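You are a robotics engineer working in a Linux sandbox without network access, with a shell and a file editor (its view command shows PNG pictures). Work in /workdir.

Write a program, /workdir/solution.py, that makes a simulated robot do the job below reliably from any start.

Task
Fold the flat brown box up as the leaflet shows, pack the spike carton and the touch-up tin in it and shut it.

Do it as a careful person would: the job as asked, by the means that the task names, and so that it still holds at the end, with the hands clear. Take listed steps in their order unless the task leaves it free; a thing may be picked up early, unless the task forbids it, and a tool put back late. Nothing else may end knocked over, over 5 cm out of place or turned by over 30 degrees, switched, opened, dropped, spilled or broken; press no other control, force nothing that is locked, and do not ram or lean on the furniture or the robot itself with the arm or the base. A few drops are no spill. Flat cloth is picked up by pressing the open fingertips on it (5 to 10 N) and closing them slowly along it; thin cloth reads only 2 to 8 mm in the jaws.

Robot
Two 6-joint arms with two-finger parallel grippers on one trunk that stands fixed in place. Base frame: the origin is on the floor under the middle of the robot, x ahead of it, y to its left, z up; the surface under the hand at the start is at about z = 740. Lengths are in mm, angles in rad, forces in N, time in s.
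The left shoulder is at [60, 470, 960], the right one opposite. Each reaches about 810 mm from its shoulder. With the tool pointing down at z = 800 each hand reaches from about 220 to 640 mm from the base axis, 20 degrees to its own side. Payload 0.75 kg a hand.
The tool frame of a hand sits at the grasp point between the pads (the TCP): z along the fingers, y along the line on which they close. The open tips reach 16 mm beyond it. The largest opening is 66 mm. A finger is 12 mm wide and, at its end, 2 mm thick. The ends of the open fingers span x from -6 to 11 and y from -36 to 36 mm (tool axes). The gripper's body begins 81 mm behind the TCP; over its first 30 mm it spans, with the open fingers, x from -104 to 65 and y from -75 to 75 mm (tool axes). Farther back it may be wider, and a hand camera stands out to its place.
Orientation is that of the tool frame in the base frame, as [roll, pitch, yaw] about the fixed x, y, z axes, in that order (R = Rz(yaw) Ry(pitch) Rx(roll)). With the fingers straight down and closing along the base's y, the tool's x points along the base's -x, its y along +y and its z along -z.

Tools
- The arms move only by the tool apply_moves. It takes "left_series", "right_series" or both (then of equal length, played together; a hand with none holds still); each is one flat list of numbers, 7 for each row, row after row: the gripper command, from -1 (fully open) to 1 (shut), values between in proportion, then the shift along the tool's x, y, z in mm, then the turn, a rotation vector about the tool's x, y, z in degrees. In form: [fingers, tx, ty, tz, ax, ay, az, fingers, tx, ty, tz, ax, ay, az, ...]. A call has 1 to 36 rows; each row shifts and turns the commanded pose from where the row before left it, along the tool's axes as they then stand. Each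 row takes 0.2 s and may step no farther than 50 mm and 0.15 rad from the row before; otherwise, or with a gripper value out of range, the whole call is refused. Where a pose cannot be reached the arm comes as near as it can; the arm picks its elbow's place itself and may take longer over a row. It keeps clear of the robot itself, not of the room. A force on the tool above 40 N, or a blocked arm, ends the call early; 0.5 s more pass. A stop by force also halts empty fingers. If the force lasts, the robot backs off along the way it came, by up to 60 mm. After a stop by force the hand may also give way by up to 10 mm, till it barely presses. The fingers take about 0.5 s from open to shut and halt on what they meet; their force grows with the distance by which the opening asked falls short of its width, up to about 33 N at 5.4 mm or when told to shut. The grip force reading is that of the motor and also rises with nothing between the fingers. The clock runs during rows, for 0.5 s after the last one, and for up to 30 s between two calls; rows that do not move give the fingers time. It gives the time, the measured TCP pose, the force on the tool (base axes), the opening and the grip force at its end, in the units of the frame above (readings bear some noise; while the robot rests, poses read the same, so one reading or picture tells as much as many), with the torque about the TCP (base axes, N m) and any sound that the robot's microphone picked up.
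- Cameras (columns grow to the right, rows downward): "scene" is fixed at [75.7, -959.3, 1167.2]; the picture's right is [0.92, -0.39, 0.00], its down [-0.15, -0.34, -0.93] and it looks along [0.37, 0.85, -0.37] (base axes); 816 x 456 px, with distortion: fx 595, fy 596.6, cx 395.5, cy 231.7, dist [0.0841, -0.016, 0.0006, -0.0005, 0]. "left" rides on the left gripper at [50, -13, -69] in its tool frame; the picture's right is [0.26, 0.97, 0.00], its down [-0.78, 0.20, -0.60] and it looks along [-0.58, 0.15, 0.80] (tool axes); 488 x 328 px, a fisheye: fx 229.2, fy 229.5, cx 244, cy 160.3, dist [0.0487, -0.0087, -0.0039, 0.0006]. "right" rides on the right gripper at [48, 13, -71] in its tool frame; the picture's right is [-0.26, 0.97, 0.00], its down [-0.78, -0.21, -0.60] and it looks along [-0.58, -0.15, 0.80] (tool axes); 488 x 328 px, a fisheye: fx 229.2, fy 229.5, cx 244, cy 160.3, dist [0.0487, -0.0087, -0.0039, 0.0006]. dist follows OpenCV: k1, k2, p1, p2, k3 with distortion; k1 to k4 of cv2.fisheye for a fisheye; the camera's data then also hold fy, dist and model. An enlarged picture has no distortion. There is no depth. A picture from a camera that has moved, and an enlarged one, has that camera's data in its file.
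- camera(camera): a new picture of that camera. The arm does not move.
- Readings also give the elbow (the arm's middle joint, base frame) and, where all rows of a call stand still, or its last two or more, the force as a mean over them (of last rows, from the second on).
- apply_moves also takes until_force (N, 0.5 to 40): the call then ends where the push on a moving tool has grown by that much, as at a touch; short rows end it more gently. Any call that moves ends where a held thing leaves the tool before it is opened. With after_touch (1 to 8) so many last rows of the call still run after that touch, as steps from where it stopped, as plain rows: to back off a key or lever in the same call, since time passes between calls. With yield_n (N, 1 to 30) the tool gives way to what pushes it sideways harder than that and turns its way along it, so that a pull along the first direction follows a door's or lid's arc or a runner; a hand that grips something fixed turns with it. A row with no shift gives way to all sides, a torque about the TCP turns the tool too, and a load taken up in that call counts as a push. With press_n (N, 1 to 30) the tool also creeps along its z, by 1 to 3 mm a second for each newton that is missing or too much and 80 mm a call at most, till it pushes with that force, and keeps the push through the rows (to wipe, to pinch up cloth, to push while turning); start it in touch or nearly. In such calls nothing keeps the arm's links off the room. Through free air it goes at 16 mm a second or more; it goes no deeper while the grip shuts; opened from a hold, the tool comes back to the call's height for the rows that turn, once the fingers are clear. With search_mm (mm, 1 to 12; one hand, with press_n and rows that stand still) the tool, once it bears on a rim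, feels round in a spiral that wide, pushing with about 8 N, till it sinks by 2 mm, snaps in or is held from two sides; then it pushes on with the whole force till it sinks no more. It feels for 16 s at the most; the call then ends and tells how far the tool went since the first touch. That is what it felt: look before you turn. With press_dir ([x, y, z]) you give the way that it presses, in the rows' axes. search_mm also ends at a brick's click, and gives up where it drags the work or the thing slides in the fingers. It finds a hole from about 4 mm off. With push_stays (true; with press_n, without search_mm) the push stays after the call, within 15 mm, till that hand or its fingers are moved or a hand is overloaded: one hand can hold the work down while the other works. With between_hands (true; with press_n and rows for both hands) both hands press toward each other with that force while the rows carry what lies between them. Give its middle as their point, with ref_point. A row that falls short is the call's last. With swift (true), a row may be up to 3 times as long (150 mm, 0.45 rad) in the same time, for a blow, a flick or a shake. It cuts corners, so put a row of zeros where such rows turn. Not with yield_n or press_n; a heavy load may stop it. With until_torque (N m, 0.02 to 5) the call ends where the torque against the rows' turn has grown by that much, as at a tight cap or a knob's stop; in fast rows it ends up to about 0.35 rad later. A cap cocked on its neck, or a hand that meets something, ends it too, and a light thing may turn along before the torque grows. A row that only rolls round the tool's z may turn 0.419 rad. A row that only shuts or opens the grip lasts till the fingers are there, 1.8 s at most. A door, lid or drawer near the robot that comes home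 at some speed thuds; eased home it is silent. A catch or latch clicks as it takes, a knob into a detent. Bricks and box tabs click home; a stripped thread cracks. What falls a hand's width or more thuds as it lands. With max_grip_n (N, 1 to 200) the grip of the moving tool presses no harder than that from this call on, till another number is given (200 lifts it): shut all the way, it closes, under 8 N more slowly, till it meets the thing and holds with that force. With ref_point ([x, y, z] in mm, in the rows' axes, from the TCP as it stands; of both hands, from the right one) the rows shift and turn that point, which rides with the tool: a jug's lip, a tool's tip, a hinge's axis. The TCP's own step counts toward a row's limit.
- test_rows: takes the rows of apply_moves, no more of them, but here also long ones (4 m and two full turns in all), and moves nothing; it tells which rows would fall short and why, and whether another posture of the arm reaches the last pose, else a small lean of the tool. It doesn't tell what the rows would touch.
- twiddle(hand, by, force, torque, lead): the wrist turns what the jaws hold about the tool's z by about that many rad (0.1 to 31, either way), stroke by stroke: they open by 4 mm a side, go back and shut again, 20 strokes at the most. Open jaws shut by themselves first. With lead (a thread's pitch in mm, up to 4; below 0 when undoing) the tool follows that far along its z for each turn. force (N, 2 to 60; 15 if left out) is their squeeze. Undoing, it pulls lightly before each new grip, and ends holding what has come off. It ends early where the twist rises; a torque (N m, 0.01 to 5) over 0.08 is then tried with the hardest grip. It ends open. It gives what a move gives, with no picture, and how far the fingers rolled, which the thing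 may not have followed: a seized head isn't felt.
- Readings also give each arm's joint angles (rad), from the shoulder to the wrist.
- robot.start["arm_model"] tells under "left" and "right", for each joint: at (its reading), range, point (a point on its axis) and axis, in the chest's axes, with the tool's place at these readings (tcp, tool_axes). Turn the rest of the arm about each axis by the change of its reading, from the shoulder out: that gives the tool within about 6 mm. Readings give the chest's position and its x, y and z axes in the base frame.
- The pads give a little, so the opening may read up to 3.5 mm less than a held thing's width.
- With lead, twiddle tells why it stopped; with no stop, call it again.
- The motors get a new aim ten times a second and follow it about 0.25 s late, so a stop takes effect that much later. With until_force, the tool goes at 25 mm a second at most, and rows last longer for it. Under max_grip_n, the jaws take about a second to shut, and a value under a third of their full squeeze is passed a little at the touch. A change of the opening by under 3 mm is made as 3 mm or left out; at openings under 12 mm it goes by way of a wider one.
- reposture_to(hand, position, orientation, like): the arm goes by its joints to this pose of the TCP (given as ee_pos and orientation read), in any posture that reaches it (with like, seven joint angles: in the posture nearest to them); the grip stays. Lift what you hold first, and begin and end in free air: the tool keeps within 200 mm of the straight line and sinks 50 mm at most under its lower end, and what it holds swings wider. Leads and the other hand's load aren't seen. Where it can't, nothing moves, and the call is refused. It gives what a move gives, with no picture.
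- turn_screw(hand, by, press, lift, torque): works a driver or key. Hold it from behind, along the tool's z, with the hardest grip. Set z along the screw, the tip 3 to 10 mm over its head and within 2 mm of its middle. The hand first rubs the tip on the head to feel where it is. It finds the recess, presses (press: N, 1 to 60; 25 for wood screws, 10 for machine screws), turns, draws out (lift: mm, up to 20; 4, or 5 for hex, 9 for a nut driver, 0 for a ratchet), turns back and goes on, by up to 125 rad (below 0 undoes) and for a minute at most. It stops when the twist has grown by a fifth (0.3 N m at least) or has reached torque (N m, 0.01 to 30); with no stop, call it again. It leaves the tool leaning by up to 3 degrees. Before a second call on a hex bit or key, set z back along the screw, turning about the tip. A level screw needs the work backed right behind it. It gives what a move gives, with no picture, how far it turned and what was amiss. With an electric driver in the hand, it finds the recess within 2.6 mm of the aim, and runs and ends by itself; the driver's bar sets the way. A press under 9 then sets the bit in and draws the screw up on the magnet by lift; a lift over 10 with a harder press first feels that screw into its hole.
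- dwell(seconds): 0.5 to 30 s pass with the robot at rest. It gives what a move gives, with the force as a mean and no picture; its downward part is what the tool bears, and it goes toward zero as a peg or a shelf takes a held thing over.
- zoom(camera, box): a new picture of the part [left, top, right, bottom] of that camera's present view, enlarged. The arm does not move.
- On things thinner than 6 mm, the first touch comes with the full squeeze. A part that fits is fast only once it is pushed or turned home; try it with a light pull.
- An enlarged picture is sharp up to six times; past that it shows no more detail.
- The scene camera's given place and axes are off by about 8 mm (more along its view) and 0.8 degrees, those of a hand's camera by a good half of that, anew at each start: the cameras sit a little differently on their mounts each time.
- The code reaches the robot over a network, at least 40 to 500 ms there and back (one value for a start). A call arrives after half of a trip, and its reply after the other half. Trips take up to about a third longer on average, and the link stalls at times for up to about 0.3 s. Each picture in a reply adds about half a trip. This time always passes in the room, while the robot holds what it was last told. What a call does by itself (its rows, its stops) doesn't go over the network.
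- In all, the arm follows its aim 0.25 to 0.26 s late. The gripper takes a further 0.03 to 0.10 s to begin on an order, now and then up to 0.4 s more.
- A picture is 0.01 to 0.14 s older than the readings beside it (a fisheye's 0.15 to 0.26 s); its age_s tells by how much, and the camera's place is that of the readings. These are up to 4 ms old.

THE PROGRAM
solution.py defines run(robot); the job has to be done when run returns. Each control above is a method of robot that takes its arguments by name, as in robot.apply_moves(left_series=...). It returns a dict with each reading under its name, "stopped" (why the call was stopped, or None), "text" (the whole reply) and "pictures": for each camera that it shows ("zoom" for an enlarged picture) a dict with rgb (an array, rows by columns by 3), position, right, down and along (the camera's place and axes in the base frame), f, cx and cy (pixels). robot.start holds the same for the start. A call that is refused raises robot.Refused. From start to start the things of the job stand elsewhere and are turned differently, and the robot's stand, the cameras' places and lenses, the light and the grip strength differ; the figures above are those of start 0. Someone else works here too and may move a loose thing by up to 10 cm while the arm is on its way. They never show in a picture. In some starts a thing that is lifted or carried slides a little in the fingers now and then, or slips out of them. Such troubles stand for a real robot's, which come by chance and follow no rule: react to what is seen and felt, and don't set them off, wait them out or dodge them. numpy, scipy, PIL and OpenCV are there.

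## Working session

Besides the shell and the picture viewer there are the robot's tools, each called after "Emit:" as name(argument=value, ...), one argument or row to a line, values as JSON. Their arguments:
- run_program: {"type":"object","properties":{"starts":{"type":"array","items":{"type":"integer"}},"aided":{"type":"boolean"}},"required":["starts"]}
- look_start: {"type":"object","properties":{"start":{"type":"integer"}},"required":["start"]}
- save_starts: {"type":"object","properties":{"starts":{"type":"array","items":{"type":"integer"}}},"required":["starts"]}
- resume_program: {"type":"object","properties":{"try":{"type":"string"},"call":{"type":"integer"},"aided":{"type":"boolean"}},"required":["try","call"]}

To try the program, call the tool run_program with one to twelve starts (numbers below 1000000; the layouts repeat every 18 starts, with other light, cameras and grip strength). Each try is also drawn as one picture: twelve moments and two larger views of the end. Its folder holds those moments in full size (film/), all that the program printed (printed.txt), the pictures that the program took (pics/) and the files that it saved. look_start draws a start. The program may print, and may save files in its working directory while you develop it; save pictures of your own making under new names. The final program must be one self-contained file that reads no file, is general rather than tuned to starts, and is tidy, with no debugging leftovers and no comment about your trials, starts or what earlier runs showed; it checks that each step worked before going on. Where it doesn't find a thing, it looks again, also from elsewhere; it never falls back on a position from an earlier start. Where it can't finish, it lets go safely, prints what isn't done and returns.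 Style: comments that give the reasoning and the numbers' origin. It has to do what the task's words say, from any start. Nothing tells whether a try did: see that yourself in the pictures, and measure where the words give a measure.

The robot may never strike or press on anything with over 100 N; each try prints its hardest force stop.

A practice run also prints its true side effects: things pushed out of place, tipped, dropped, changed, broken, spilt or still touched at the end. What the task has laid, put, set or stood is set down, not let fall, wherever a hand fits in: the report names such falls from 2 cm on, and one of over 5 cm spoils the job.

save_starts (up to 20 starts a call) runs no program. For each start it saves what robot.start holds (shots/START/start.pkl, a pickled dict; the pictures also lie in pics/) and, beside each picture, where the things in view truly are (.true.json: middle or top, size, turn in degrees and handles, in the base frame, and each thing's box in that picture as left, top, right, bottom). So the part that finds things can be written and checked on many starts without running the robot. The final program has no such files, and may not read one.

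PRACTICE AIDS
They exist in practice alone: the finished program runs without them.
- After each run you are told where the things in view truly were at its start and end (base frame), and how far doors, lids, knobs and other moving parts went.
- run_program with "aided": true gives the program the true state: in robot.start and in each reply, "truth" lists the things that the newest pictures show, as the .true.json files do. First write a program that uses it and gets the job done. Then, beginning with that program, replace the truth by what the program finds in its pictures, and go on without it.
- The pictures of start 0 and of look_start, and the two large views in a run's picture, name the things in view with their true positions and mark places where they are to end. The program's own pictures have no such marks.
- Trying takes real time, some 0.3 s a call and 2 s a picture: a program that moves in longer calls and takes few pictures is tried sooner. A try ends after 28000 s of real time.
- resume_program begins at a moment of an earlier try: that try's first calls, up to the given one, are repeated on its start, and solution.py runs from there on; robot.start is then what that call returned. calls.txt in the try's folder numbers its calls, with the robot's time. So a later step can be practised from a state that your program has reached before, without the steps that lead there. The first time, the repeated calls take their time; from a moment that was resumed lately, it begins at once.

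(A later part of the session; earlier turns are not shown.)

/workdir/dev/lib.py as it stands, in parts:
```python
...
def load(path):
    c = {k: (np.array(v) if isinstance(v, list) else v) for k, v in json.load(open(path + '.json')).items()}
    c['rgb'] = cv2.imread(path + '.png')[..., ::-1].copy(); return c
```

```bash
cd /workdir/dev; cat job.py
```

```text
UPV = np.array([0, 0, 1.])
def rise(T, dz): return moved(T, [0, 0, dz])
def jaws(w): return 1 - 2 * w / 66
def width(g): return 33 * (1 - g)
def cs(deg): return np.cos(np.radians(deg)), np.sin(np.radians(deg))
class Trouble(Exception): pass
def clear(S, pts):
    return (cdist(S[:, :3], pts) - S[:, 3:]).min() if len(pts) else 99.0
LEANS = [(0, 0)] + [(t, a) for t in (12, 24, 36, 44) for a in range(0, 360, 30)]
def give(h, T, F):
    """how far the soft arm gives way under the force F at its fingertip"""
    J = jac(h, joints(h, T), TIP)[:3]
    return np.linalg.norm(J @ (J.T @ F / STIFF)) / 1000
def poker(h, tips, swept=None, pts=(), floor=-1e9, leans=LEANS, skip=0):
    """best fixed orientation for a shut hand whose tip has to visit these points"""
    best = (floor, None); tips = np.array(tips, float)
    for tilt, az in leans:
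        z = lean(cs(az), tilt); plain = frame(z, np.cross(tips[0] - SH[h], -UPV))
        if min(ease(h, pose(plain, p - TIP * z)) for p in tips) - tilt / 12 < best[0]: continue
        for r in range(0, 360, 30):
            R = plain @ rot(UPV, r); Ts = [pose(R, p - TIP * z) for p in tips]; cost = tilt / 12 + min(r, 360 - r) / 90
            m = min(min(ease(h, T) for T in Ts), 35)
            if m - cost < best[0]: continue
            S = [body(h, T, 0) for T in Ts]; m = min(m, min(room(k) for k in S))
            if swept is not None and m - cost > best[0]: m = min(m, min(gap(k, u) for k, u in zip(S, swept)) - 10)
            if m - cost > best[0]: m = min([m] + [clear(k[skip:], u) + 12 for k, u in zip(S, pts)])
            if m - cost > best[0]: best = (m - cost, R)
    return best
class Job:
    def __init__(s, robot, state=None):
        s.A = Arms(robot, state); s.look()
    def look(s):
        s.B = s.A.box(); s.ang = true_angles(s.A)
    def at(s, x, y, z=0): return xf(s.B, [x, y, z])
    def tip(s, h): return xf(s.A.at(h), [0, 0, TIP])
    def err(s, h): return s.tip(h) - xf(s.A.aim[h], [0, 0, TIP])
    def go(s, **kw):
        why = s.A.go(**kw)
        if why: raise Trouble(why)
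    # ---- planning
    def pair(s, options, spots, pts, load=None):
        """options: (cost, key poses with openings, anything). Picks hand, option and the other hand's hold."""
        ranked = []
        for cost, keys, what in options:
            for h in SIDES:
                m = min(min(ease(h, T) for T, w in keys), 35)
                if np.abs(np.diff([ik(h, T)[4] for T, w in keys])).max() > 150: continue
                if m > -10 and load is not None: m = min(m, 72 - give(h, keys[0][0], load))
                if m < -10: continue
                S = [body(h, T, w) for T, w in keys]
                ranked.append((min(m, min(room(k) for k in S)) - cost, h, np.vstack(S), what))
        ranked.sort(key=lambda c: -c[0]); best = (-15, None)
        for m, h, S, what in ranked[:12]:
            if m <= best[0]: break
            for cost, p in spots(what):
                k, R = poker(OTHER[h], [p], [S], [pts], best[0] + cost)
                if R is not None and min(m, k - cost) > best[0]: best = (min(m, k - cost), (h, what, pose(R, p - TIP * R[:, 2])))
        return best
    def free(s, path, pts):
        """least clearance along a list of {hand: pose} moved through in joint space"""
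        worst = 99; w = {h: width(s.A.grip[h]) for h in SIDES}
        for a, b in zip(path, path[1:]):
            Q = {h: (joints(h, a[h]), joints(h, b[h])) for h in SIDES}
            for t in np.linspace(0, 1, 9)[1:]:
                S = {h: body(h, fk(h, Q[h][0] + t * (Q[h][1] - Q[h][0])), w[h]) for h in SIDES}
                worst = min(worst, gap(*S.values()) - 5, *[min(room(k), clear(k, pts), k[0, 2] - TABLE - 30) for h, k in S.items() if a[h] is not b[h]])
        return worst
    def park(s, h, high=150):
        y = 330 if h == 'left' else -330
        return tip_pose([370, y, TABLE + high], lean([1, 0], 5), [-y + SH[h][1], 310, 0])
    def travel(s, goal, grips={}):
        """lifts the hands, swings them over their goals and lowers them onto these"""
        A = s.A; pts = card(s.B, s.ang); top = max(pts[:, 2].max() if len(pts) else 0, TABLE + 25) + 30
        over = lambda T: rise(T, max(0, top + TIP + 14 - T[2, 3]))
        a = {h: over(A.aim[h]) if h in goal else A.aim[h] for h in SIDES}; b = {h: over(goal[h]) if h in goal else a[h] for h in SIDES}
        s.go(**{h: a[h] for h in goal}, push={h: [0, 0, 0] for h in goal}, step=20)
        A.grip.update(grips)
        P = {h: over(s.park(h)) if h in goal else a[h] for h in SIDES}; mix = lambda l, r: {'left': l['left'], 'right': r['right']}
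        ways = [[a, b], [a, mix(b, a), b], [a, mix(a, b), b], [a, mix(P, a), mix(P, b), b], [a, mix(a, P), mix(b, P), b], [a, P, b]]
        best = (-1e9, None)
        for way in ways:
            m = s.free(way, pts)
            if m > best[0]: best = (m, way)
            if m > 8: break
        if best[0] < 5: log('   tight travel %.0f' % best[0])
        s.go(**{h: [w[h] for w in best[1][1:]] for h in goal}, swing=True, step=40)
        s.go(**goal, step=20, learn=True)
    # ---- steps
    def across(s, name, u, side, flip):
        """poses of an open hand whose outer finger works across the crease of this panel"""
        par, H, d, _ = PANELS[name]; d = np.array([*d, 0.]); F = s.B @ placed(s.ang)[par]
        F = pose(s.B[:3, :3], [*xf(F, [*H, 0])[:2], TABLE]); a = np.cross(d, UPV)
        def L(out, z, tilt=12, w=66, skew=0 if name == 'front' else 11):
            Rs = rot(d, side)
            return F @ finger(u * a + out * d + [0, 0, z], Rs @ lean(-d[:2], tilt), d + np.sign(side) * cs(skew)[1] * a, flip, w)
        L.d = F[:3, :3] @ d; L.spot = lambda back, aside=0: xf(F, (u + aside) * a - back * d + [0, 0, 3]); L.name = (u, side, flip)
        return L
    def plan_fold(s, name):
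        R = DEPTH[name[:4]]; options = []
        for u in (-20, 0, 20) if name[0] == 'w' else (-36, 0, 36):
            for side in (-24, -12, 0, 12, 24):
                for flip in (1, -1):
                    L = s.across(name, u, side, flip)
                    options.append((abs(side) / 5, [(L(R + 10, 0), 66), (L(0.6 * R, 0.8 * R), 66), (L(-10, 0.8 * R, 22, 45), 45), (L(-0.6 * R, 0.4 * R, 30, 25), 25)], L))
        pts = np.vstack([card(s.B, {**s.ang, name: t}) for t in (90, 135)])
        return s.pair(options, lambda L: [(0, L.spot(80)), (1, L.spot(100)), (3, L.spot(95, 15)), (3, L.spot(95, -15))], pts, 15 * L.d)
    def hold(s, o, N):
        s.go(**{o: s.A.aim[o]}, press=3, along=-UPV, hold=6)
        s.go(**{o: [s.A.aim[o]] * 6}, press=N, along=-UPV, hold=6)
    def release(s, o):
        A = s.A
        s.go(**{o: [A.aim[o]] * 2}, push={o: A.load[o] * UPV})
        s.go(**{o: [rise(A.aim[o], k) for k in (1, 2, 3, 4, 6, 8)]}, push={o: [0, 0, 0]})
        s.go(**{o: rise(A.aim[o], 30)}, step=10, learn=True)
    def grab_edge(s, h, L, R, Hd, F, down):
        """holder down, the worker's outer finger slid along the table onto the edge"""
        o = OTHER[h]; A = s.A
        s.travel({h: L(R + 12, 18), o: rise(Hd, 22)}, {h: -1, o: 1})
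        s.hold(o, down)
        level = lambda: s.tip(h)[2] - xf(L(R, 0), [0, 0, TIP])[2]
        s.go(**{h: A.aim[h]}, press=4, along=-UPV, hold=12); z = level(); log('   table at %.1f' % z)
        s.go(**{h: rise(L(R - 1, 0), z)}, press=3, along=-UPV, push={h: -0.45 * F * L.d}, step=1.5, hold=2); A.rep('edge')
        z = level(); M = lambda *k, **kw: rise(L(*k, **kw), z); log('   table at %.1f' % z)
        s.go(**{h: M(R - 3, 0), o: A.aim[o]}, push={h: -F * L.d, o: A.load[o] + 0.5 * F * L.d}, step=0.5, hold=1)
        return M
    def fold(s, name, station, F=15, over=((12, 4), (18, 32)), peak=135):
        A = s.A; R = DEPTH[name[:4]]; m, plan = s.ready(lambda: s.plan_fold(name), station, 7)
        h, L, Hd = plan; o = OTHER[h]; d = L.d; log('== fold', name, 'margin %.0f' % m, h, L.name)
        M = s.grab_edge(h, L, R, Hd, F, 24); A.rep('push')
        arc = lambda t, r, lead=0, **k: M(r * cs(t)[0], r * cs(t)[1] + lead, **k)
        c, n = cs(35)
        s.go(**{h: [arc(t, R - k, 2) for t, k in ((2, 4), (5, 5), (8, 6), (11, 7), (14, 8), (17, 9), (20, 9), (24, 9), (28, 9), (33, 9), (39, 8), (46, 6))]}, push={h: -F * (c * d + n * UPV) + 5 * UPV}, step=2.6, hold=3); A.rep('lifted', [h])
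        s.go(**{h: arc(50, R + 2, 4)}, push={h: -2 * d}, step=2)
        s.go(**{h: M(R + 14, 30)}, push={h: [0, 0, 0]}, step=10, learn=True)
        s.go(**{h: M(R + 10, 5)}, step=10); A.rep('set', [h])
        if A.T[TRUE[name]]['now'] < 7: raise Trouble('slipped')
        r = R - 14
        s.go(**{h: [arc(t, r) for t in range(15, 76, 10)]}, push={h: -4 * d}, step=10)
        ws = [(t, float(np.interp(t, [85, 125], [66, 25]))) for t in range(85, peak + 1, 10)]
        K = lambda t, w: (arc(t, r, tilt=np.interp(t, [75, 135], [12, 30]), w=w), jaws(w))
        s.go(**{h: [K(*k) for k in ws]}, push={h: 5 * unit(-UPV - d)}, step=10, hold=0 if over else 18); A.rep('135', [h])
        for N, rows in over:
            s.go(**{h: [A.aim[h]] * 3}, press=N, along=-UPV - 0.5 * d, hold=rows); A.rep('over %d' % N, [h])
        s.go(**{h: [K(*k) for k in ws[:0:-1]]}, push={h: [0, 0, 0]}, step=5)
        s.go(**{h: [(M(26, r + 4), -1), M(36, r + 4), M(36, 75)]}, step=10, learn=True)
        s.release(o); A.rep('rest', [h])
        s.look()
    def plan_ear(s, name):
        sx = 1 if name[-1] == 'R' else -1; sy = -1 if name[0] == 'f' else 1; options = []
        for flip in (1, -1):
            def P(t, inward=0, flip=flip):
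                c, n = cs(t); u = np.array([-sx * n, sy * c, 0]); c, n = cs(max(t, -6)); across = np.array([sx * c, sy * n, 0])
                return s.B @ tip_pose([sx * (86.5 - inward), sy * 78.3, 24] + 34 * u, -UPV, flip * across)
            options.append((0, [(P(t), 20) for t in (-27, 30, 65, 100, 141)], P))
        spots = [(0, s.at(-sx * 25, -sy * 40, 3)), (1, s.at(0, -sy * 55, 3)), (2, s.at(-sx * 25, -sy * 60, 3))]
        return s.pair(options, lambda P: spots, card(s.B, s.ang, skip=[name]))
    def ear(s, name, station):
        A = s.A; m, plan = s.ready(lambda: s.plan_ear(name), station, 8)
        h, P, Hd = plan; o = OTHER[h]; log('== ear', name, 'margin %.0f' % m, h)
        s.travel({h: P(-27), o: rise(Hd, 22)}, {h: -1, o: 1}); s.hold(o, 20)
        s.go(**{h: [(P(-18), jaws(30)), (P(-6), 1)]}, hold=2); A.rep('grip %.1f' % A.r[h + '_gripper_width'])
        s.go(**{h: [P(t, 3 * (t > 60)) for t in range(1, 142, 7)]}, turn=8, hold=22); A.rep('over', [h])
        s.go(**{h: [P(t, 6) for t in range(134, 83, -7)] + [jaws(26)]}, turn=8, hold=2)
        s.release(o); A.rep('rest', []); s.look()
    def plan_front(s):
        options = []
        for u in (-10, 0, 10):
            for side in (-20, -10, 0, 10, 20):
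                for flip in (1, -1):
                    L = s.across('front', u, side, flip)
                    keys = [(121, 0, 22, 66), (81, 50, 22, 66), (124, 6, 30, 66), (33, 52, 24, 60), (-30, 57, 20, 45), (85, 105, 40, 50), (90, 37, 40, 50), (7, 37, 40, 50), (2, 10, 0, 30)]
                    options.append((abs(side) / 4 + abs(u) / 4, [(L(*k), k[3]) for k in keys], L))
        pts = card(s.B, {**s.ang, 'front': 90})
        return s.pair(options, lambda L: [(0, L.spot(100)), (1, L.spot(100, 30)), (1, L.spot(100, -30))], pts)
    def steps(s, h, tag, way, **kw):
        for w in way: s.go(**{h: [w]}, **kw); s.A.rep(tag, [h])
    def front(s, station):
        A = s.A; m, plan = s.ready(s.plan_front, station, 8)
        h, L, Hd = plan; o = OTHER[h]; d = L.d; log('== front', 'margin %.0f' % m, h, L.name)
        s.travel({h: L(119, 18, 22), o: rise(Hd, 22)}, {h: -1, o: 1})
        s.hold(o, 22)
        s.go(**{h: A.aim[h]}, press=4, along=-UPV, hold=12); z = s.tip(h)[2] - xf(L(107, 0, 22), [0, 0, TIP])[2]
        M = lambda *k, **kw: rise(L(*k, **kw), z); log('   table at %.1f' % z)
        K = lambda *keys: [(M(*k), jaws(k[3])) for k in keys]
        s.go(**{h: M(106, 0, 22)}, press=3, along=-UPV, push={h: -2 * d}, step=1.5, hold=2); A.rep('edge')
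        s.go(**{h: A.aim[h]}, press=5, along=-d, hold=4); A.rep('push')
        s.go(**{h: rise(A.aim[h], 68)}, press=5, along=-d, push={h: 2 * UPV}, step=2); A.rep('lift', [h])
        s.go(**{h: A.aim[h]}, press=5, along=-d, hold=14); A.rep('held', [h])
        s.go(**{h: [M(104, 50, 22), M(120, 30, 22), M(124, 6, 30)]}, push={h: [0, 0, 0]}, step=12); A.rep('set', [h])
        if A.T['inner wall']['centre'][2] < 746: raise Trouble('slipped')
        s.steps(h, 'up', K((100, 6, 30, 66), (84, 10, 30, 66), (68, 19, 30, 66), (50, 32, 28, 66), (33, 52, 24, 60), (20, 72, 22, 50), (4, 80, 20, 45)), push={h: -3 * d}, step=6)
        s.steps(h, 'break', K((-6, 80, 20, 45), (-14, 77, 20, 45), (-22, 72, 20, 45)), push={h: -7 * d - 3 * UPV}, step=4)
        s.steps(h, 'break', K((-28, 64, 20, 45), (-30, 57, 20, 45)), push={h: -2 * d - 8 * UPV}, step=4, hold=6)
        look(A, s.at(0, -60, 40), 110)
        s.steps(h, 'back', K((-20, 56, 20, 45), (-10, 56, 20, 45)), push={h: 2 * d - 8 * UPV}, step=4, hold=6)
        s.go(**{h: [M(0, 75, 20, 45), M(25, 95, 20, 45), M(25, 115, 20, 45), M(85, 105, 40, 50), (M(95, 60, 40, 50), jaws(50)), M(90, 37, 40, 50)]}, push={h: [0, 0, 0]}, step=14); A.rep('back', [h])
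        A.save('s3'); s.roll(h, M, d)
    def roll(s, h, M, d):
        A = s.A; K = lambda *keys: [(M(*k), jaws(k[3])) for k in keys]
        s.steps(h, 'roll', K(*[(k, 37, 40, 50) for k in (50, 30, 18, 9)]), push={h: -3 * d - 1 * UPV}, step=6)
        s.steps(h, 'tilt', K((7, 34, 30, 50), (6, 31, 20, 50)), push={h: -2 * d - 4 * UPV}, step=4, turn=4)
        s.steps(h, 'down', K((4, 26, 12, 42), (3, 18, 5, 36), (3, 8, 0, 32), (3, 6, 0, 24), (2, 6, 0, 16)), push={h: -1 * d - 5 * UPV}, step=3, turn=4)
        s.go(**{h: [1]}, push={h: -2 * d}, hold=6); A.rep('shut %.1f' % A.r[h + '_gripper_width'], [h])
        look(A, s.at(0, -60, 40), 110)
        s.go(**{h: [jaws(40)]}, push={h: [0, 0, 0]}, hold=3); A.rep('open', [h])
        A.save('s4')
        s.look()
    def slide(s, x, y, yaw, about=0):
        """presses on the blank with both hands and takes its point (0, about) to x, y"""
        A = s.A; to = box_pose(x, y, yaw + (0 if s.B[0, 0] > 0 else 180)) @ pose(np.eye(3), [0, -about, 0])
        mid = pose(np.eye(3), [0, 70, 0]); at = lambda t: between(s.B @ mid, to @ mid, t) @ inv(mid)
        Bs = [at(t) for t in (0, 0.5, 1)]; best = (-15, None)
        a, b = ('right', 'left') if s.B[0, 0] > 0 else ('left', 'right')
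        ys = [(u, v) for u in (-110, -30, 20) for v in (110, 170, 230) if 190 < v - u < 290 and (u > -80 or s.ang.get('front', 0) < 5)]
        for choice in [{a: u, b: v} for u, v in ys] + [{h: u} for h in SIDES for u in (0, 200)]:
            got = {}; m = 35 if len(choice) == 2 else -2; S = None
            for h, p in choice.items():
                tips = [xf(B, [0, p, 3]) for B in Bs]; k, R = poker(h, tips, S, [card(B, s.ang) for B in Bs], best[0])
                m = min(m, k)
                if R is None or m <= best[0]: break
                got[h] = (p, R); S = [body(h, pose(R, t - TIP * R[:, 2]), 0) for t in tips]
            else: best = (m, got)
        if not best[1]: raise Trouble('cannot slide')
        got = best[1]; log('== slide', I(to[:2, 3]), 'margin %.0f' % best[0], {h: g[0] for h, g in got.items()})
        P = lambda h, B: pose(got[h][1], xf(B, [0, got[h][0], 3]) - TIP * got[h][1][:, 2])
        s.travel({h: rise(P(h, s.B), 22) if h in got else s.park(h) for h in SIDES}, {h: 1 for h in got})
        s.go(**{h: rise(P(h, s.B), 12) for h in got}, step=5)
        s.go(**{h: A.aim[h] for h in got}, press=3, hold=5)
        s.go(**{h: [A.aim[h]] * 3 for h in got}, press=PRESS, hold=4)
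        off = {h: s.err(h) * [1, 1, 0] + (A.aim[h] - P(h, s.B))[:3, 3] for h in got}
        way = lambda h: P(h, to)[:3, 3] - P(h, s.B)[:3, 3]
        s.go(**{h: [moved(P(h, at(t)), off[h]) for t in np.linspace(0, 1, 6)[1:]] for h in got}, push={h: 3 * unit(way(h) + 1e-6) for h in got}, step=8, press=PRESS)
        lag = {h: -s.err(h) * [1, 1, 0] for h in got}
        if max(np.linalg.norm(v) for v in lag.values()) > 4: s.go(**{h: moved(A.aim[h], lag[h]) for h in got}, step=4, hold=2, press=PRESS)
        here = {h: moved(A.aim[h], s.err(h)) for h in got}
        s.go(**{h: [rise(here[h], k) for k in (2, 4, 8)] for h in got}, push={h: [0, 0, 0] for h in got}, step=14)
        s.go(**{h: rise(here[h], 40) for h in got}, step=14, learn=True); A.rep('slid', [])
        s.look()
    def ready(s, plan, station, need=3):
        """slides the blank to the station unless the step is in easy reach where it lies"""
        got = plan()
        for _ in range(3):
            x, y, yaw, about = station; R = s.B[:3, :3] * np.sign(s.B[0, 0])
            there = np.linalg.norm(s.at(0, about)[:2] - (x, y)) < 7 and abs(np.degrees(np.arctan2(R[1, 0], R[0, 0])) - yaw) < 2.5
            if got[0] >= need or there: break
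            s.slide(*station); got = plan()
        if not got[1]: raise Trouble('out of reach')
        return got
PRESS = 8
DEPTH = {'side': 53, 'wing': 46.5, 'flap': 46}
def box_pose(x, y, yaw): return pose(rot(UPV, yaw), [x, y, TABLE])
def lid_at(s, back, lid=0): return s.B @ placed({'back': back, 'lid': lid})['lid']
def plan_raise(s):
    options = []; pts = card(s.B, s.ang, skip=['wingL', 'wingR'])
    for sx in (1, -1):
        for tilt in (20, 30, 40):
            for flip in (1, -1):
                G = tip_pose([sx * 78, 210, 22], lean([0, -1], tilt), [flip, 0, 0])
                if min(clear(body(h, s.B @ G, 66), pts) for h in SIDES) > 6: options.append((0, [(lid_at(s, t) @ G, w) for t, w in ((0, 66), (25, 0), (50, 66))], (G, sx, tilt, flip)))
    pts = np.vstack([card(s.B, {**s.ang, 'back': 90, 'lid': t}) for t in (0, 20)])
    return s.pair(options, lambda w: [(0, s.at(0, 10, 3)), (1, s.at(0, -5, 3)), (1, s.at(-25 * w[1], 10, 3))], pts)
def shover(s, h, states, others=None):
    """orientation and tip path for a shut hand that pushes the lid from behind through these (back, lid) angles"""
    best = (-1e9, None)
    for u in (0, -35, 35):
        tips = [xf(lid_at(s, b, l), [u, r, -1]) for b, l, r in states]
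        for tilt in (35, 45, 55):
            for yaw in (0, -20, 20):
                z = s.B[:3, :3] @ rot(UPV, yaw) @ lean([0, -1], tilt)
                for r in (0, 90, 180, 270):
                    R = frame(z, s.B[:3, 0]) @ rot(UPV, r); m = 35
                    for p, (b, l, _) in zip(tips, states):
                        T = pose(R, p - TIP * z); S = body(h, T, 0)
                        m = min(m, ease(h, T), room(S), clear(S[NF:], card(s.B, {**s.ang, 'back': b, 'lid': l})) + 10)
                    m -= abs(u) / 20 + abs(yaw) / 10 + abs(tilt - 50) / 5
                    if m > best[0]: best = (m, (R, u, tilt, yaw, r))
    return best
```

```bash
cd /workdir/dev; for f in e18.py e21.py e27.py e28.py off.py mk.sh show.sh lib.py mont.py; do echo "#### $f"; cat $f; done; cat /tmp/map4.py; cat /tmp/top.py
```

```text
#### e18.py
def run(robot):
    try: work(robot)
    except (Trouble, RuntimeError) as e: log('TROUBLE', e)
def work(robot):
    J = Job(robot); A = J.A
    near, far = ('L', 'R') if J.B[0, 0] > 0 else ('R', 'L')
    J.fold('side' + near, (415, -85, 9, 0))
    J.fold('side' + far, (370, -125, 4, 0))
    A.save('s1')
    for n in ('bear' + near, 'bear' + far, 'fear' + near, 'fear' + far): J.ear(n, (372, -3, 0, 0))
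    look(A, J.at(0, 0, 30), 130)
    A.save('s2')
    J.front((380, -20, 0, 0))
#### e21.py
def run(robot):
    try: work(robot)
    except (Trouble, RuntimeError) as e: log('TROUBLE', e)
def work(robot):
    J = Job(robot, '/workdir/dev/s5.pkl'); A = J.A; s = J
    st = (405, -88, 0, 211)
    s.slide(*st)
    s.fold('wingR', st, 14, ((6, 4), (9, 16)))
    s.fold('wingL', st, 14, ((6, 4), (9, 16)))
    s.fold('flap', st, 15, ((6, 4), (9, 4), (12, 20)))
    s.travel({h: s.park(h) for h in SIDES}, {h: -1 for h in SIDES}); A.rep('end', [])
    look(A, s.at(0, 150, 20), 130)
    A.save('s6')
#### e27.py
def run(robot):
    try: work(robot)
    except (Trouble, RuntimeError) as e: log('TROUBLE', e)
def work(robot):
    J = Job(robot, ('054', 233)); A = J.A; s = J
    s.fold('flap', (405, -88, 0, 211), 14, (), 105)
    s.ang = {**{n: 90 for n in PANELS}, 'bearL': 80, 'bearR': 80, 'back': 0, 'lid': 0, 'wingL': 100, 'wingR': 100, 'flap': s.ang['flap']}
    m, (h, (G, *k), Hd) = plan_raise(s); o = OTHER[h]; log('raise', m, h, k)
    s.travel({h: lid_at(s, 0) @ G, o: rise(Hd, 22)}, {h: -1, o: 1}); s.hold(o, 14)
    s.go(**{h: [1]}, hold=3); A.rep('grip %.1f' % A.r[h + '_gripper_width'])
    s.go(**{h: [lid_at(s, t) @ G for t in range(0, 56, 5)]}, hold=20); A.rep('up', [h])
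    s.go(**{h: [lid_at(s, t) @ G for t in (45, 35, 25, 18)] + [-1]}, hold=2); A.rep('let go', [h])
    s.ang['back'] = 16
    states = [(8, 0, 275), (60, 0, 270), (91, 0, 270), (91, 10, 270)]
    m, (R, u, *k) = shover(s, h, states); log('shove', m, u, k)
    P = lambda b, l, r=270, off=1: pose(R, xf(lid_at(s, b, l), [u, r, -off]) - TIP * R[:, 2])
    s.travel({h: P(10, 0, 340, 20)}, {h: 1})
    s.go(**{h: P(10, 0, 278, 20)}, learn=True); A.rep('under', [h])
    s.go(**{h: [P(b, 0) for b in (15, 30, 45, 60, 75, 91)] + [P(91, 14)]}, step=10, hold=20); A.rep('shoved', [h])
    s.go(**{h: [P(91, 0), P(75, 0), P(60, 0), P(40, 0)]}, step=10); A.rep('back', [h])
    s.release(o)
    s.go(**{o: rise(A.aim[o], 80)}); s.go(**{o: s.park(o)}, swing=True); A.rep('free')
#### e28.py
def run(robot):
    try: work(robot)
    except (Trouble, RuntimeError) as e: log('TROUBLE', e)
def work(robot):
    J = Job(robot, ('060', 273)); A = J.A; s = J
    h, o = 'right', 'left'; W = 66; Y = s.B[:3, 1]
    on = lambda b, l, r: xf(placed({'back': b, 'lid': l})['lid'], [0, 134.6 + r, -1])
    best = (-1e9,)
    for flip in (1, -1):
        for u in (0, 25):
            K = lambda p, flip=flip, u=u: s.B @ finger(np.add(p, [u, 0, 0]), lean([0, -1], 38), [0, -1, 0], flip, W)
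            m = min(ease(h, K(p)) for p in (on(39, 6, 130), on(90, 12, 55), on(90, 58, 55), on(90, 90, 50))); log(flip, u, m)
            if m - u / 10 > best[0]: best = (m - u / 10, K)
    K = best[1]; best = (-1e9,)
    for flip in (1, -1):
        P = lambda y, z, t, flip=flip: s.B @ tip_pose([0, y - 2, z], lean([0, 1], t), [0, flip, 0])
        m = min(ease(o, P(*p)) for p in ((-84, 44, 45), (-110, 64, 20), (-66, 54, 20))); log(flip, m)
        if m > best[0]: best = (m, P)
    P = best[1]
    s.go(**{h: moved(A.aim[h], s.B[:3, :3] @ [0, 40, -15])})
    s.go(**{h: (K(on(39, 6, 135) + [0, 30, -20]), -1), o: (P(-110, 100, 45), 1)}, swing=True, step=20, learn=True)
    s.go(**{o: P(-105, 42, 45)}, step=10, learn=True); s.go(**{o: P(-85, 42, 45)}, step=5, learn=True); A.rep('ready')
    s.go(**{h: [K(on(*k)) for k in ((45, 7, 135), (60, 8, 130), (74, 9, 120), (86, 11, 85), (90, 16, 65), (90, 28, 62), (90, 42, 60))]}, step=6, hold=3, learn=True); A.rep('close')
    s.go(**{h: [K(on(90, l, 58)) for l in (52, 64)]}, step=3, hold=8, learn=True); A.rep('close')
    s.go(**{o: [P(-100, 42, 45)]}, step=3, learn=True); A.rep('free')
    s.go(**{o: [P(-125, 50, 45), P(-112, 64, 20)]}, step=10, learn=True); s.go(**{o: P(-110, 64, 20)}, learn=True); A.rep('up')
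    look(A, s.at(0, 0, 60), 110)
    back = lambda: (s.tip(h) - s.at(0, 0)) @ Y + 33 * cs(38)[0] - 83
    for y in (-90, -78, -70, -66):
        s.go(**{o: P(y + min(back(), 8), 64, 20)}, step=3, hold=2, learn=True); A.rep('tuck %.1f' % back())
    look(A, s.at(0, 0, 60), 110)
    top = A.aim[h]; T = A.aim[o]
    for k in (5, 10, 14, 17):
        s.go(**{o: rise(T, -min(k, 8)), h: rise(top, -k)}, step=2, hold=2, learn=True); A.rep('down')
    look(A, s.at(0, 0, 60), 110)
    s.go(**{o: [P(-75, 66, 20), P(-100, 80, 20), P(-100, 110, 20), P(-45, 110, 20)]}, step=8, learn=True); A.rep('off')
    s.go(**{o: P(-45, 80, 20)}, step=6)
    for N in (3, 6): s.go(**{o: [A.aim[o]] * 3}, press=N, along=-UPV, hold=14); A.rep('press', [o])
    s.go(**{h: moved(A.aim[h], s.B[:3, :3] @ [0, 40, 50])}, push={h: [0, 0, 0]}, step=8); A.rep('rear off', [])
    s.release(o); A.rep('end', [])
    s.go(**{o: rise(A.aim[o], 60)}, hold=10); A.rep('end', [])
    for k in range(2): robot.dwell(seconds=30); look(A, s.at(0, 0, 60), 110); A.rep('later', [])
#### off.py
exec(open('/workdir/dev/lib.py').read()); exec(open('/workdir/dev/job.py').read())
class Off(Job):
    def __init__(s, B, ang): s.B = B; s.ang = ang
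TRAY = dict(sideL=90, sideR=90, fearL=90, fearR=90, bearL=80, bearR=80, front=90, top=90, inner=90)
#### mk.sh
#!/bin/bash
cd /workdir/dev; cat "$@" > ../solution.py; python3 -m py_compile ../solution.py
#### show.sh
#!/bin/bash
/workdir/dev/last.sh ${1:-1} 2 800 2>&1 | sed -E 's/,74[12]\) y/)/; s/ t0//' | sed -E "s/ (${X:-NONE})=-?[0-9]+//g"
#### lib.py
import sys, json, os; sys.path.insert(0, '/workdir/dev')
for f_ in ('base.py', 'arms.py', 'geo.py'): exec(open('/workdir/dev/' + f_).read().replace("open('log.txt', 'w')", "sys.stdout"))
from mont import mont
def load(path):
    c = {k: (np.array(v) if isinstance(v, list) else v) for k, v in json.load(open(path + '.json')).items()}
    c['rgb'] = cv2.imread(path + '.png')[..., ::-1].copy(); return c
#### mont.py
import sys, glob, cv2, numpy as np
def mont(files, out, cols=3, w=540):
    ims=[cv2.imread(f) if isinstance(f,str) else f for f in files]
    ims=[cv2.resize(i,(w,int(i.shape[0]*w/i.shape[1])),interpolation=cv2.INTER_AREA if i.shape[1]>w else cv2.INTER_CUBIC) for i in ims]
    for i,f in zip(ims,files):
        if isinstance(f,str): cv2.putText(i,f.split('/')[-1][:-4],(3,14),0,0.5,(0,255,255),1)
    rows=[]
    for a in range(0,len(ims),cols):
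        r=ims[a:a+cols]; h=max(i.shape[0] for i in r)
        r=[np.pad(i,((0,h-i.shape[0]),(0,0),(0,0))) for i in r]+[np.zeros((h,w,3),np.uint8)]*(cols-len(r))
        rows.append(np.hstack(r))
    m=np.vstack(rows); m=(255*(m/255.)**0.7).astype(np.uint8)
    cv2.imwrite(out,m)
if __name__=='__main__':
    mont(sys.argv[3:], '/tmp/m.png', int(sys.argv[1]), int(sys.argv[2]))
exec(open('/workdir/dev/off.py').read())
from multiprocessing import Pool
def f(a):
    x,y,yaw=a
    B=box_pose(x,y,yaw+180)@pose(np.eye(3),[0,-211,0]); out=[]
    for n,ang in (('wingR',{}),('wingL',{'wingR':100}),('flap',{'wingR':100,'wingL':100})):
        m,p=Off(B,{**TRAY,**ang}).plan_fold(n); out.append('%4.0f%s'%(m,p[0][0] if p else '-'))
    return '%s %s'%(a,' '.join(out))
with Pool(2) as P:
    for r in P.imap(f,[(x,y,yaw) for yaw in (0,12) for x in (370,395,420) for y in (-160,-125,-90,-40)]): print(r)
exec(open('/workdir/dev/lib.py').read())
def top(c,z=740,s=2.5):
    X,Y=np.meshgrid(np.arange(850,100,-s),np.arange(480,-720,-s),indexing='ij')
    P=np.c_[X.ravel(),Y.ravel(),np.full(X.size,z)]
    uv=project(c,P).astype(np.float32); uv[(P-c['position'])@c['along']<100]=-9
    uv=uv.reshape(*X.shape,2)
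    return cv2.remap(c['rgb'],uv[...,0],uv[...,1],cv2.INTER_LINEAR)
ims=[]
for i in range(18):
    st=pickle.load(open(f'/workdir/shots/{i}/start.pkl','rb'))
    im=top(st['pictures']['scene']).copy()
    px=lambda x,y:(int((480-y)/2.5),int((850-x)/2.5))
    for x in (200,400,600): cv2.line(im,px(x,480),px(x,-720),(0,90,255),1)
    for y in (-400,-200,0,200,400): cv2.line(im,px(850,y),px(100,y),(0,90,255),1)
    cv2.putText(im,str(i),(5,25),0,0.9,(255,255,0),2); ims.append(im)
for k in (0,1):
    cv2.imwrite(f'/tmp/top{k}.png',np.vstack([np.hstack(ims[9*k+3*r:9*k+3*r+3]) for r in range(3)])[...,::-1])
```

```bash
cd /workdir; python3 /tmp/top.py; ls -la /tmp/top*.png; ls start0/pics; ls runs | tail -5; du -sh runs
```

```text
-rw-r--r-- 1 agent agent 1428290 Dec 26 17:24 /tmp/top0.png
-rw-r--r-- 1 agent agent 1506595 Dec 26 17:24 /tmp/top1.png
000_left.json
000_left.png
000_right.json
000_right.png
000_scene.json
000_scene.png
058_start3
059_start3
060_start3
061_start3
062_start3
366M	runs
```

View /tmp/top0.png

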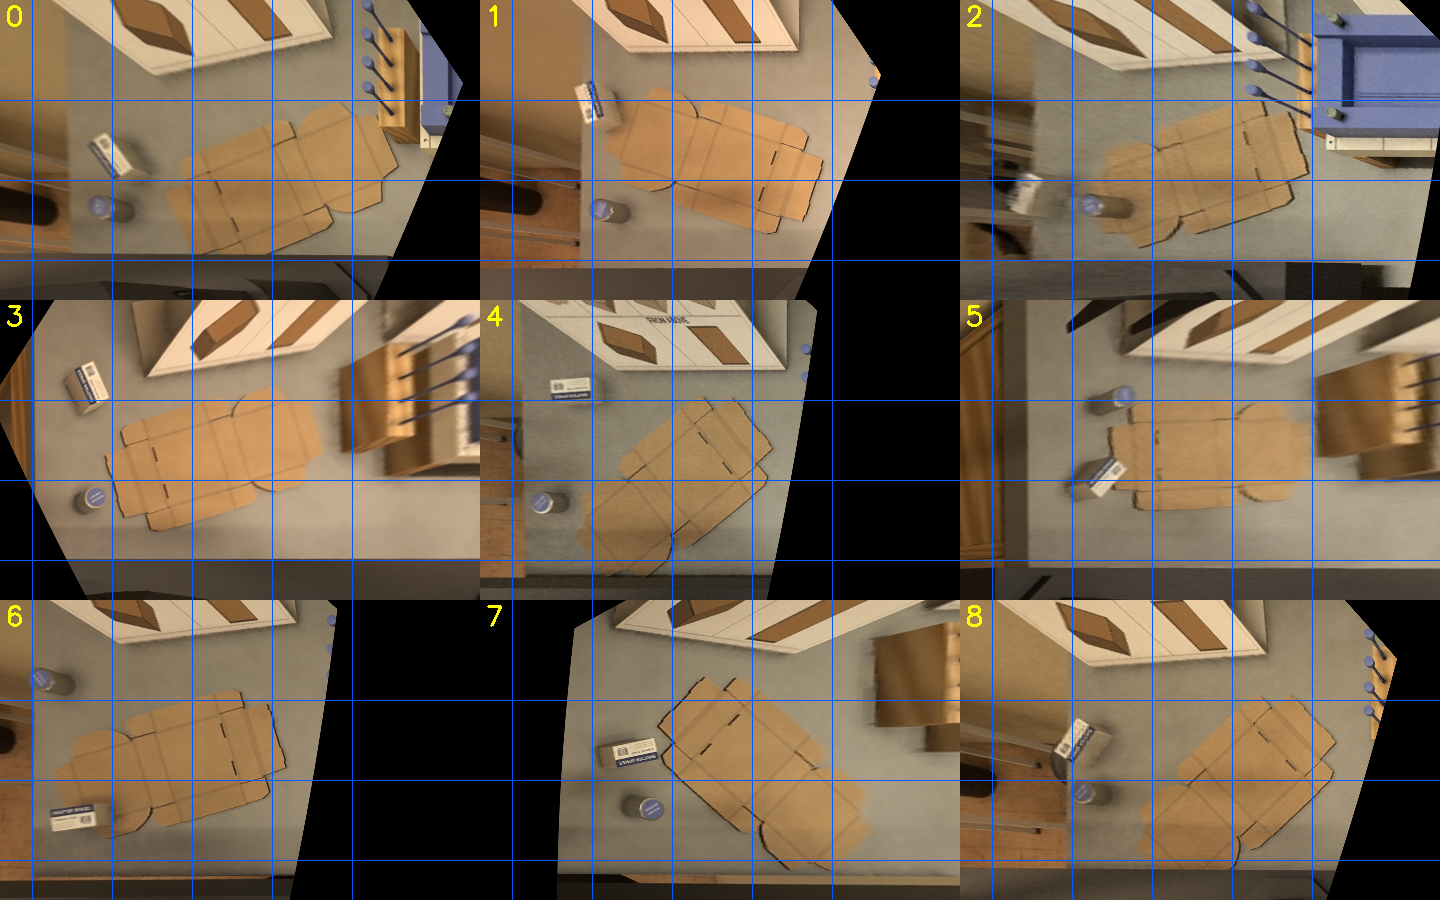

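View /tmp/top1.png

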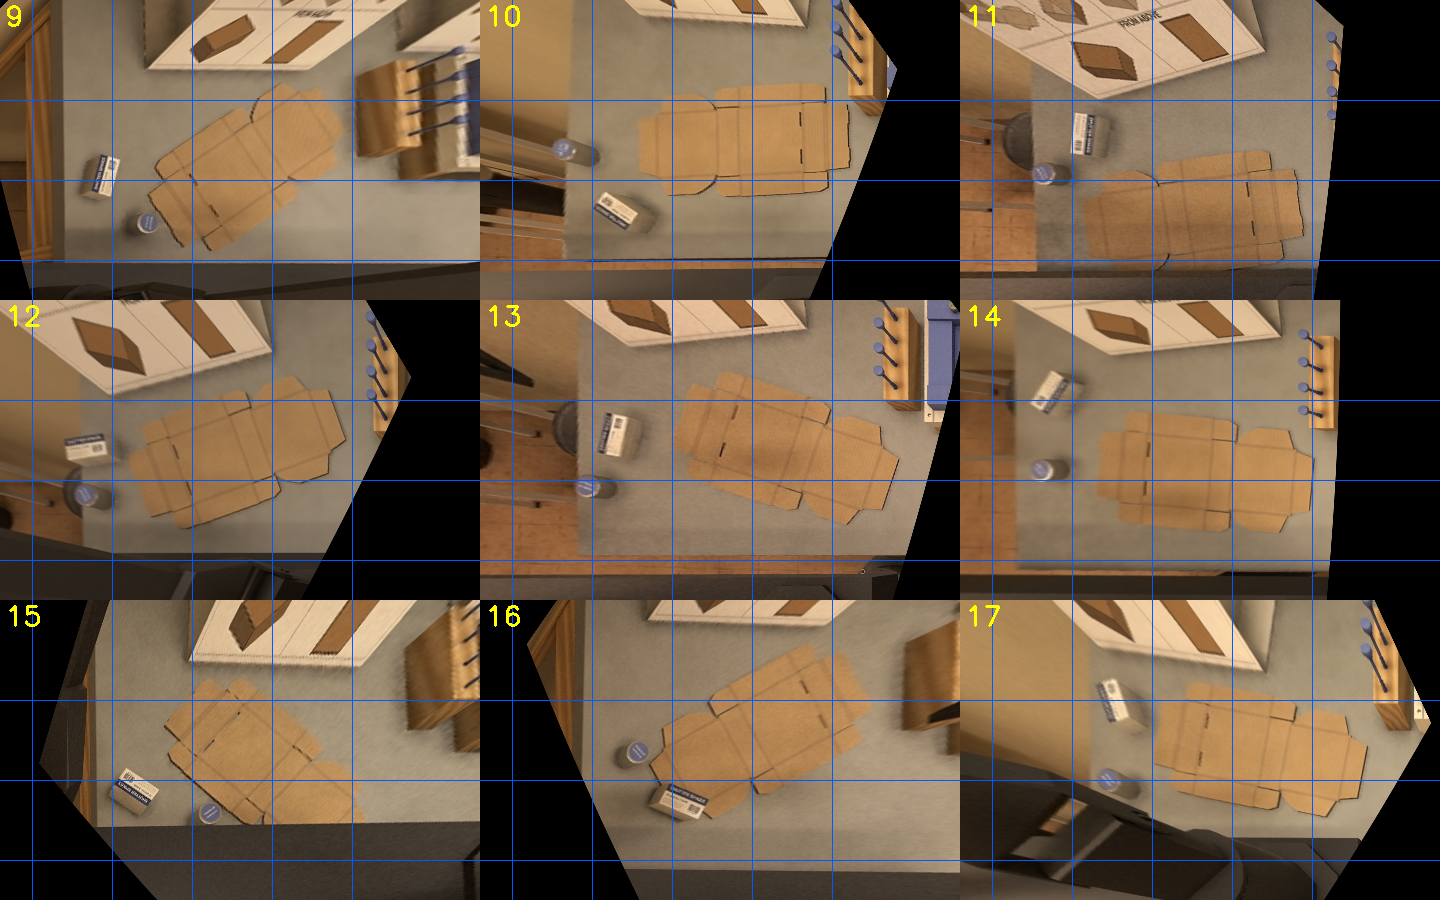

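```bash
cd /workdir
head -30 runs/054*/log.txt | cut -c1-200; cat dev/last.sh; ls runs/054*/ runs/054*/pics | head -40
```

```text
== slide (405,123) margin 34 {'left': 20, 'right': 230}
slid #180 box(407,112,742) y180 t0 FW=90 IW=84 LBE=81 LFE=90 LS=90 RBE=80 RFE=90 RS=90 WT=95 
== slide (405,123) margin 35 {'left': 20, 'right': 230}
slid #190 box(403,123,741) y179 t0 FW=90 IW=84 LBE=81 LFE=90 LS=90 RBE=80 RFE=90 RS=90 WT=95 
== fold wingR margin 5 right (0, -12, 1)
   table at -0.1
edge #197 L p(-17,226,10) e(1,-3,-1) F(4,-6,32) R p(95,232,9) e(-1,10,0) F(9,5,2) box(403,125,742) y179 t0 FW=90 IW=84 LBE=81 LFE=90 LS=90 RBE=80 RFE=90 RLW=1 RS=90 WT=95 
   table at 0.5
push #198 L p(-18,225,11) e(0,-3,0) F(-9,0,27) R p(94,231,9) e(0,10,1) F(20,7,2) box(403,124,741) y179 t0 FW=90 IW=84 LBE=81 LFE=90 LS=90 RBE=80 RFE=90 RLW=2 RS=90 WT=95 
lifted #199 R p(63,231,53) e(-17,10,13) F(11,6,5) box(404,124,742) y179 t0 FW=90 IW=84 LBE=81 LFE=90 LS=90 RBE=80 RFE=90 RLW=74 RS=90 WT=95 
set #202 R p(110,224,10) e(1,3,-3) F(1,4,3) box(404,124,742) y179 t0 FW=90 IW=84 LBE=81 LFE=90 LS=90 RBE=80 RFE=90 RLW=38 RS=90 WT=95 
135 #204 R p(47,224,29) e(-3,-1,-1) F(1,-3,3) box(404,124,742) y179 t0 FW=90 IW=84 LBE=81 LFE=90 LS=90 RBE=80 RFE=90 RLW=146 RS=90 WT=95 
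over 6 #205 R p(44,230,21) e(0,5,0) F(4,-1,6) box(404,124,742) y179 t0 FW=90 IW=84 LBE=81 LFE=90 LS=90 RBE=80 RFE=90 RLW=161 RS=90 WT=95 
over 9 #206 R p(42,232,15) e(0,8,0) F(5,3,10) box(404,124,742) y179 t0 FW=90 IW=84 LBE=81 LFE=90 LS=90 RBE=80 RFE=90 RLW=172 RS=90 WT=95 
rest #211 R p(79,222,90) e(2,0,7) F(0,0,-5) box(403,125,742) y179 t0 FW=90 IW=84 LBE=80 LFE=90 LS=90 RBE=80 RFE=90 RLW=100 RS=90 WT=95 
== fold wingL margin 9 right (20, 24, 1)
   table at -0.8
edge #219 L p(-1,243,7) e(3,-8,0) F(7,-11,29) R p(-99,253,7) e(-2,3,0) F(-13,-2,5) box(401,129,742) y179 t0 FW=90 IW=84 LBE=80 LFE=90 LS=90 RBE=80 RFE=90 RLW=100 RS=90 WT=95 
   table at -1.0
push #220 L p(-1,243,7) e(3,-8,-1) F(13,-9,30) R p(-95,252,7) e(0,2,0) F(-25,-2,-3) box(401,129,742) y179 t0 FW=90 IW=84 LBE=80 LFE=90 LS=90 RBE=80 RFE=90 RLW=100 RS=90 WT=95 
lifted #221 R p(-42,222,33) e(37,-27,-5) F(-8,-5,-4) box(402,128,742) y179 t0 FW=90 IW=84 LBE=80 LFE=90 LLW=11 LS=90 RBE=80 RFE=90 RLW=100 RS=90 WT=95 
set #224 R p(-109,248,12) e(-2,-1,0) F(-2,0,2) box(403,128,742) y179 t0 FW=90 IW=84 LBE=80 LFE=90 LLW=11 LS=90 RBE=80 RFE=90 RLW=100 RS=90 WT=95 
135 #226 R p(-45,249,28) e(3,-3,0) F(7,5,5) box(403,128,742) y179 t0 FW=90 IW=84 LBE=80 LFE=90 LLW=139 LS=90 RBE=80 RFE=90 RLW=100 RS=90 WT=95 
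over 6 #227 R p(-42,248,22) e(3,-4,1) F(-4,-1,4) box(403,128,742) y179 t0 FW=90 IW=84 LBE=80 LFE=90 LLW=150 LS=90 RBE=80 RFE=90 RLW=100 RS=90 WT=95 
over 9 #228 R p(-38,248,10) e(1,-4,1) F(-8,-2,12) box(403,128,742) y179 t0 FW=90 IW=84 LBE=80 LFE=90 LLW=172 LS=90 RBE=80 RFE=90 RLW=100 RS=90 WT=95 
rest #233 R p(-78,247,82) e(-2,-3,0) F(-2,-2,-4) box(403,129,741) y179 t0 FW=90 IW=84 LBE=80 LFE=90 LLW=99 LS=90 RBE=80 RFE=90 RLW=100 RS=90 WT=95 
== fold flap margin 18 right (36, -12, -1)
   table at -0.7
edge #241 L p(38,183,10) e(3,-7,-1) F(2,0,30) R p(48,303,7) e(10,-1,0) F(7,11,3) box(402,132,742) y179 t0 FW=90 IW=84 LBE=80 LFE=90 LLW=99 LS=90 RBE=80 RFE=90 RLW=100 RS=90 WT=95 
   table at -0.5
#!/bin/bash
# last.sh [n runs] [cols] [width]: logs of the newest runs and montage of their pictures
ds=$(ls -d /workdir/runs/*/ | sort | tail -${1:-1}); f=""
for d in $ds; do echo $d; cat $d/log.txt | cut -c1-${W:-220}; grep -A30 Traceback $d/printed.txt; f="$f $(ls $d/pics/*.png | grep -v /000_)"; done
[ -n "$(echo $f)" ] && python3 /workdir/dev/mont.py ${2:-3} ${3:-520} $f
runs/054_start3/:
calls.txt
film
film.png
log.txt
pics
printed.txt
rec.pkl
s6.pkl
solution.py
states.pkl

runs/054_start3/pics:
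212_zoom.json
212_zoom.png
309_zoom.json
309_zoom.png
```

```bash
cd /workdir; python3 - <<'E'
import json,glob
t=json.load(open(sorted(glob.glob('shots/3/pics/*scene*.true.json'))[0]))
for x in t['things']: 
    if 'ear' not in x['name'] and 'wing' not in x['name']: print(x)
E
```

```text
{'name': 'flat brown box', 'centre': [442.0, 9.0, 742.0], 'size': [173.0, 163.0, 3.0], 'yaw': -164.0, 'tilt': 0, 'foot_top_z': [740.0, 743.0], 'box': [328, 248, 461, 305]}
{'name': 'spike carton', 'centre': [620.0, 271.0, 750.0], 'size': [95.0, 50.0, 20.0], 'yaw': 24.0, 'tilt': 0, 'foot_top_z': [740.0, 760.0], 'box': [129, 306, 223, 342]}
{'name': 'flat brown box inside', 'top': [442.0, 8.0, 743.0], 'size': [146.0, 126.0], 'yaw': -164.0}
{'name': 'touch-up tin', 'centre': [347.0, 264.0, 750.0], 'size': [54.0, 54.0, 21.0], 'yaw': 120.0, 'tilt': 0, 'foot_top_z': [740.0, 761.0], 'box': [347, 354, 397, 399]}
{'name': 'flat brown box right side', 'centre': [333.0, -23.0, 742.0], 'moves': 'turns', 'axis': [-0.28, 0.96, 0.0], 'pivot': [359.0, -15.0, 742.0], 'now': -0.0, 'shut_open': [90.0, 0.0], 'box': [451, 256, 493, 308]}
{'name': 'flat brown box inner wall', 'centre': [395.0, 170.0, 742.0], 'handles': [[389.0, 187.0, 742.0]], 'moves': 'turns', 'axis': [0.96, 0.28, 0.0], 'pivot': [402.0, 145.0, 742.0], 'now': 0.0, 'shut_open': [90.0, 0.0], 'box': [307, 315, 444, 350]}
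{'name': 'flat brown box wall top', 'centre': [403.0, 142.0, 742.0], 'moves': 'turns', 'axis': [0.96, 0.28, 0.0], 'pivot': [404.0, 138.0, 742.0], 'now': -0.0, 'shut_open': [90.0, 0.0], 'box': [317, 313, 445, 327]}
{'name': 'flat brown box front wall', 'centre': [411.0, 113.0, 742.0], 'moves': 'turns', 'axis': [0.96, 0.28, 0.0], 'pivot': [419.0, 88.0, 742.0], 'now': 0.0, 'shut_open': [90.0, 0.0], 'box': [315, 294, 451, 326]}
{'name': 'flat brown box back wall', 'centre': [473.0, -94.0, 742.0], 'moves': 'turns', 'axis': [-0.96, -0.28, 0.0], 'pivot': [465.0, -69.0, 742.0], 'now': -0.1, 'shut_open': [90.0, 0.0], 'box': [355, 236, 462, 255]}
{'name': 'flat brown box left side', 'centre': [551.0, 41.0, 742.0], 'moves': 'turns', 'axis': [0.28, -0.96, 0.0], 'pivot': [525.0, 34.0, 742.0], 'now': -0.0, 'shut_open': [90.0, 0.0], 'box': [292, 246, 354, 294]}
{'name': 'flat brown box lid', 'centre': [502.0, -193.0, 741.0], 'moves': 'turns', 'axis': [-0.96, -0.28, 0.0], 'pivot': [480.0, -120.0, 741.0], 'now': 0.1, 'shut_open': [90.0, 0.0], 'box': [365, 207, 467, 242]}
```

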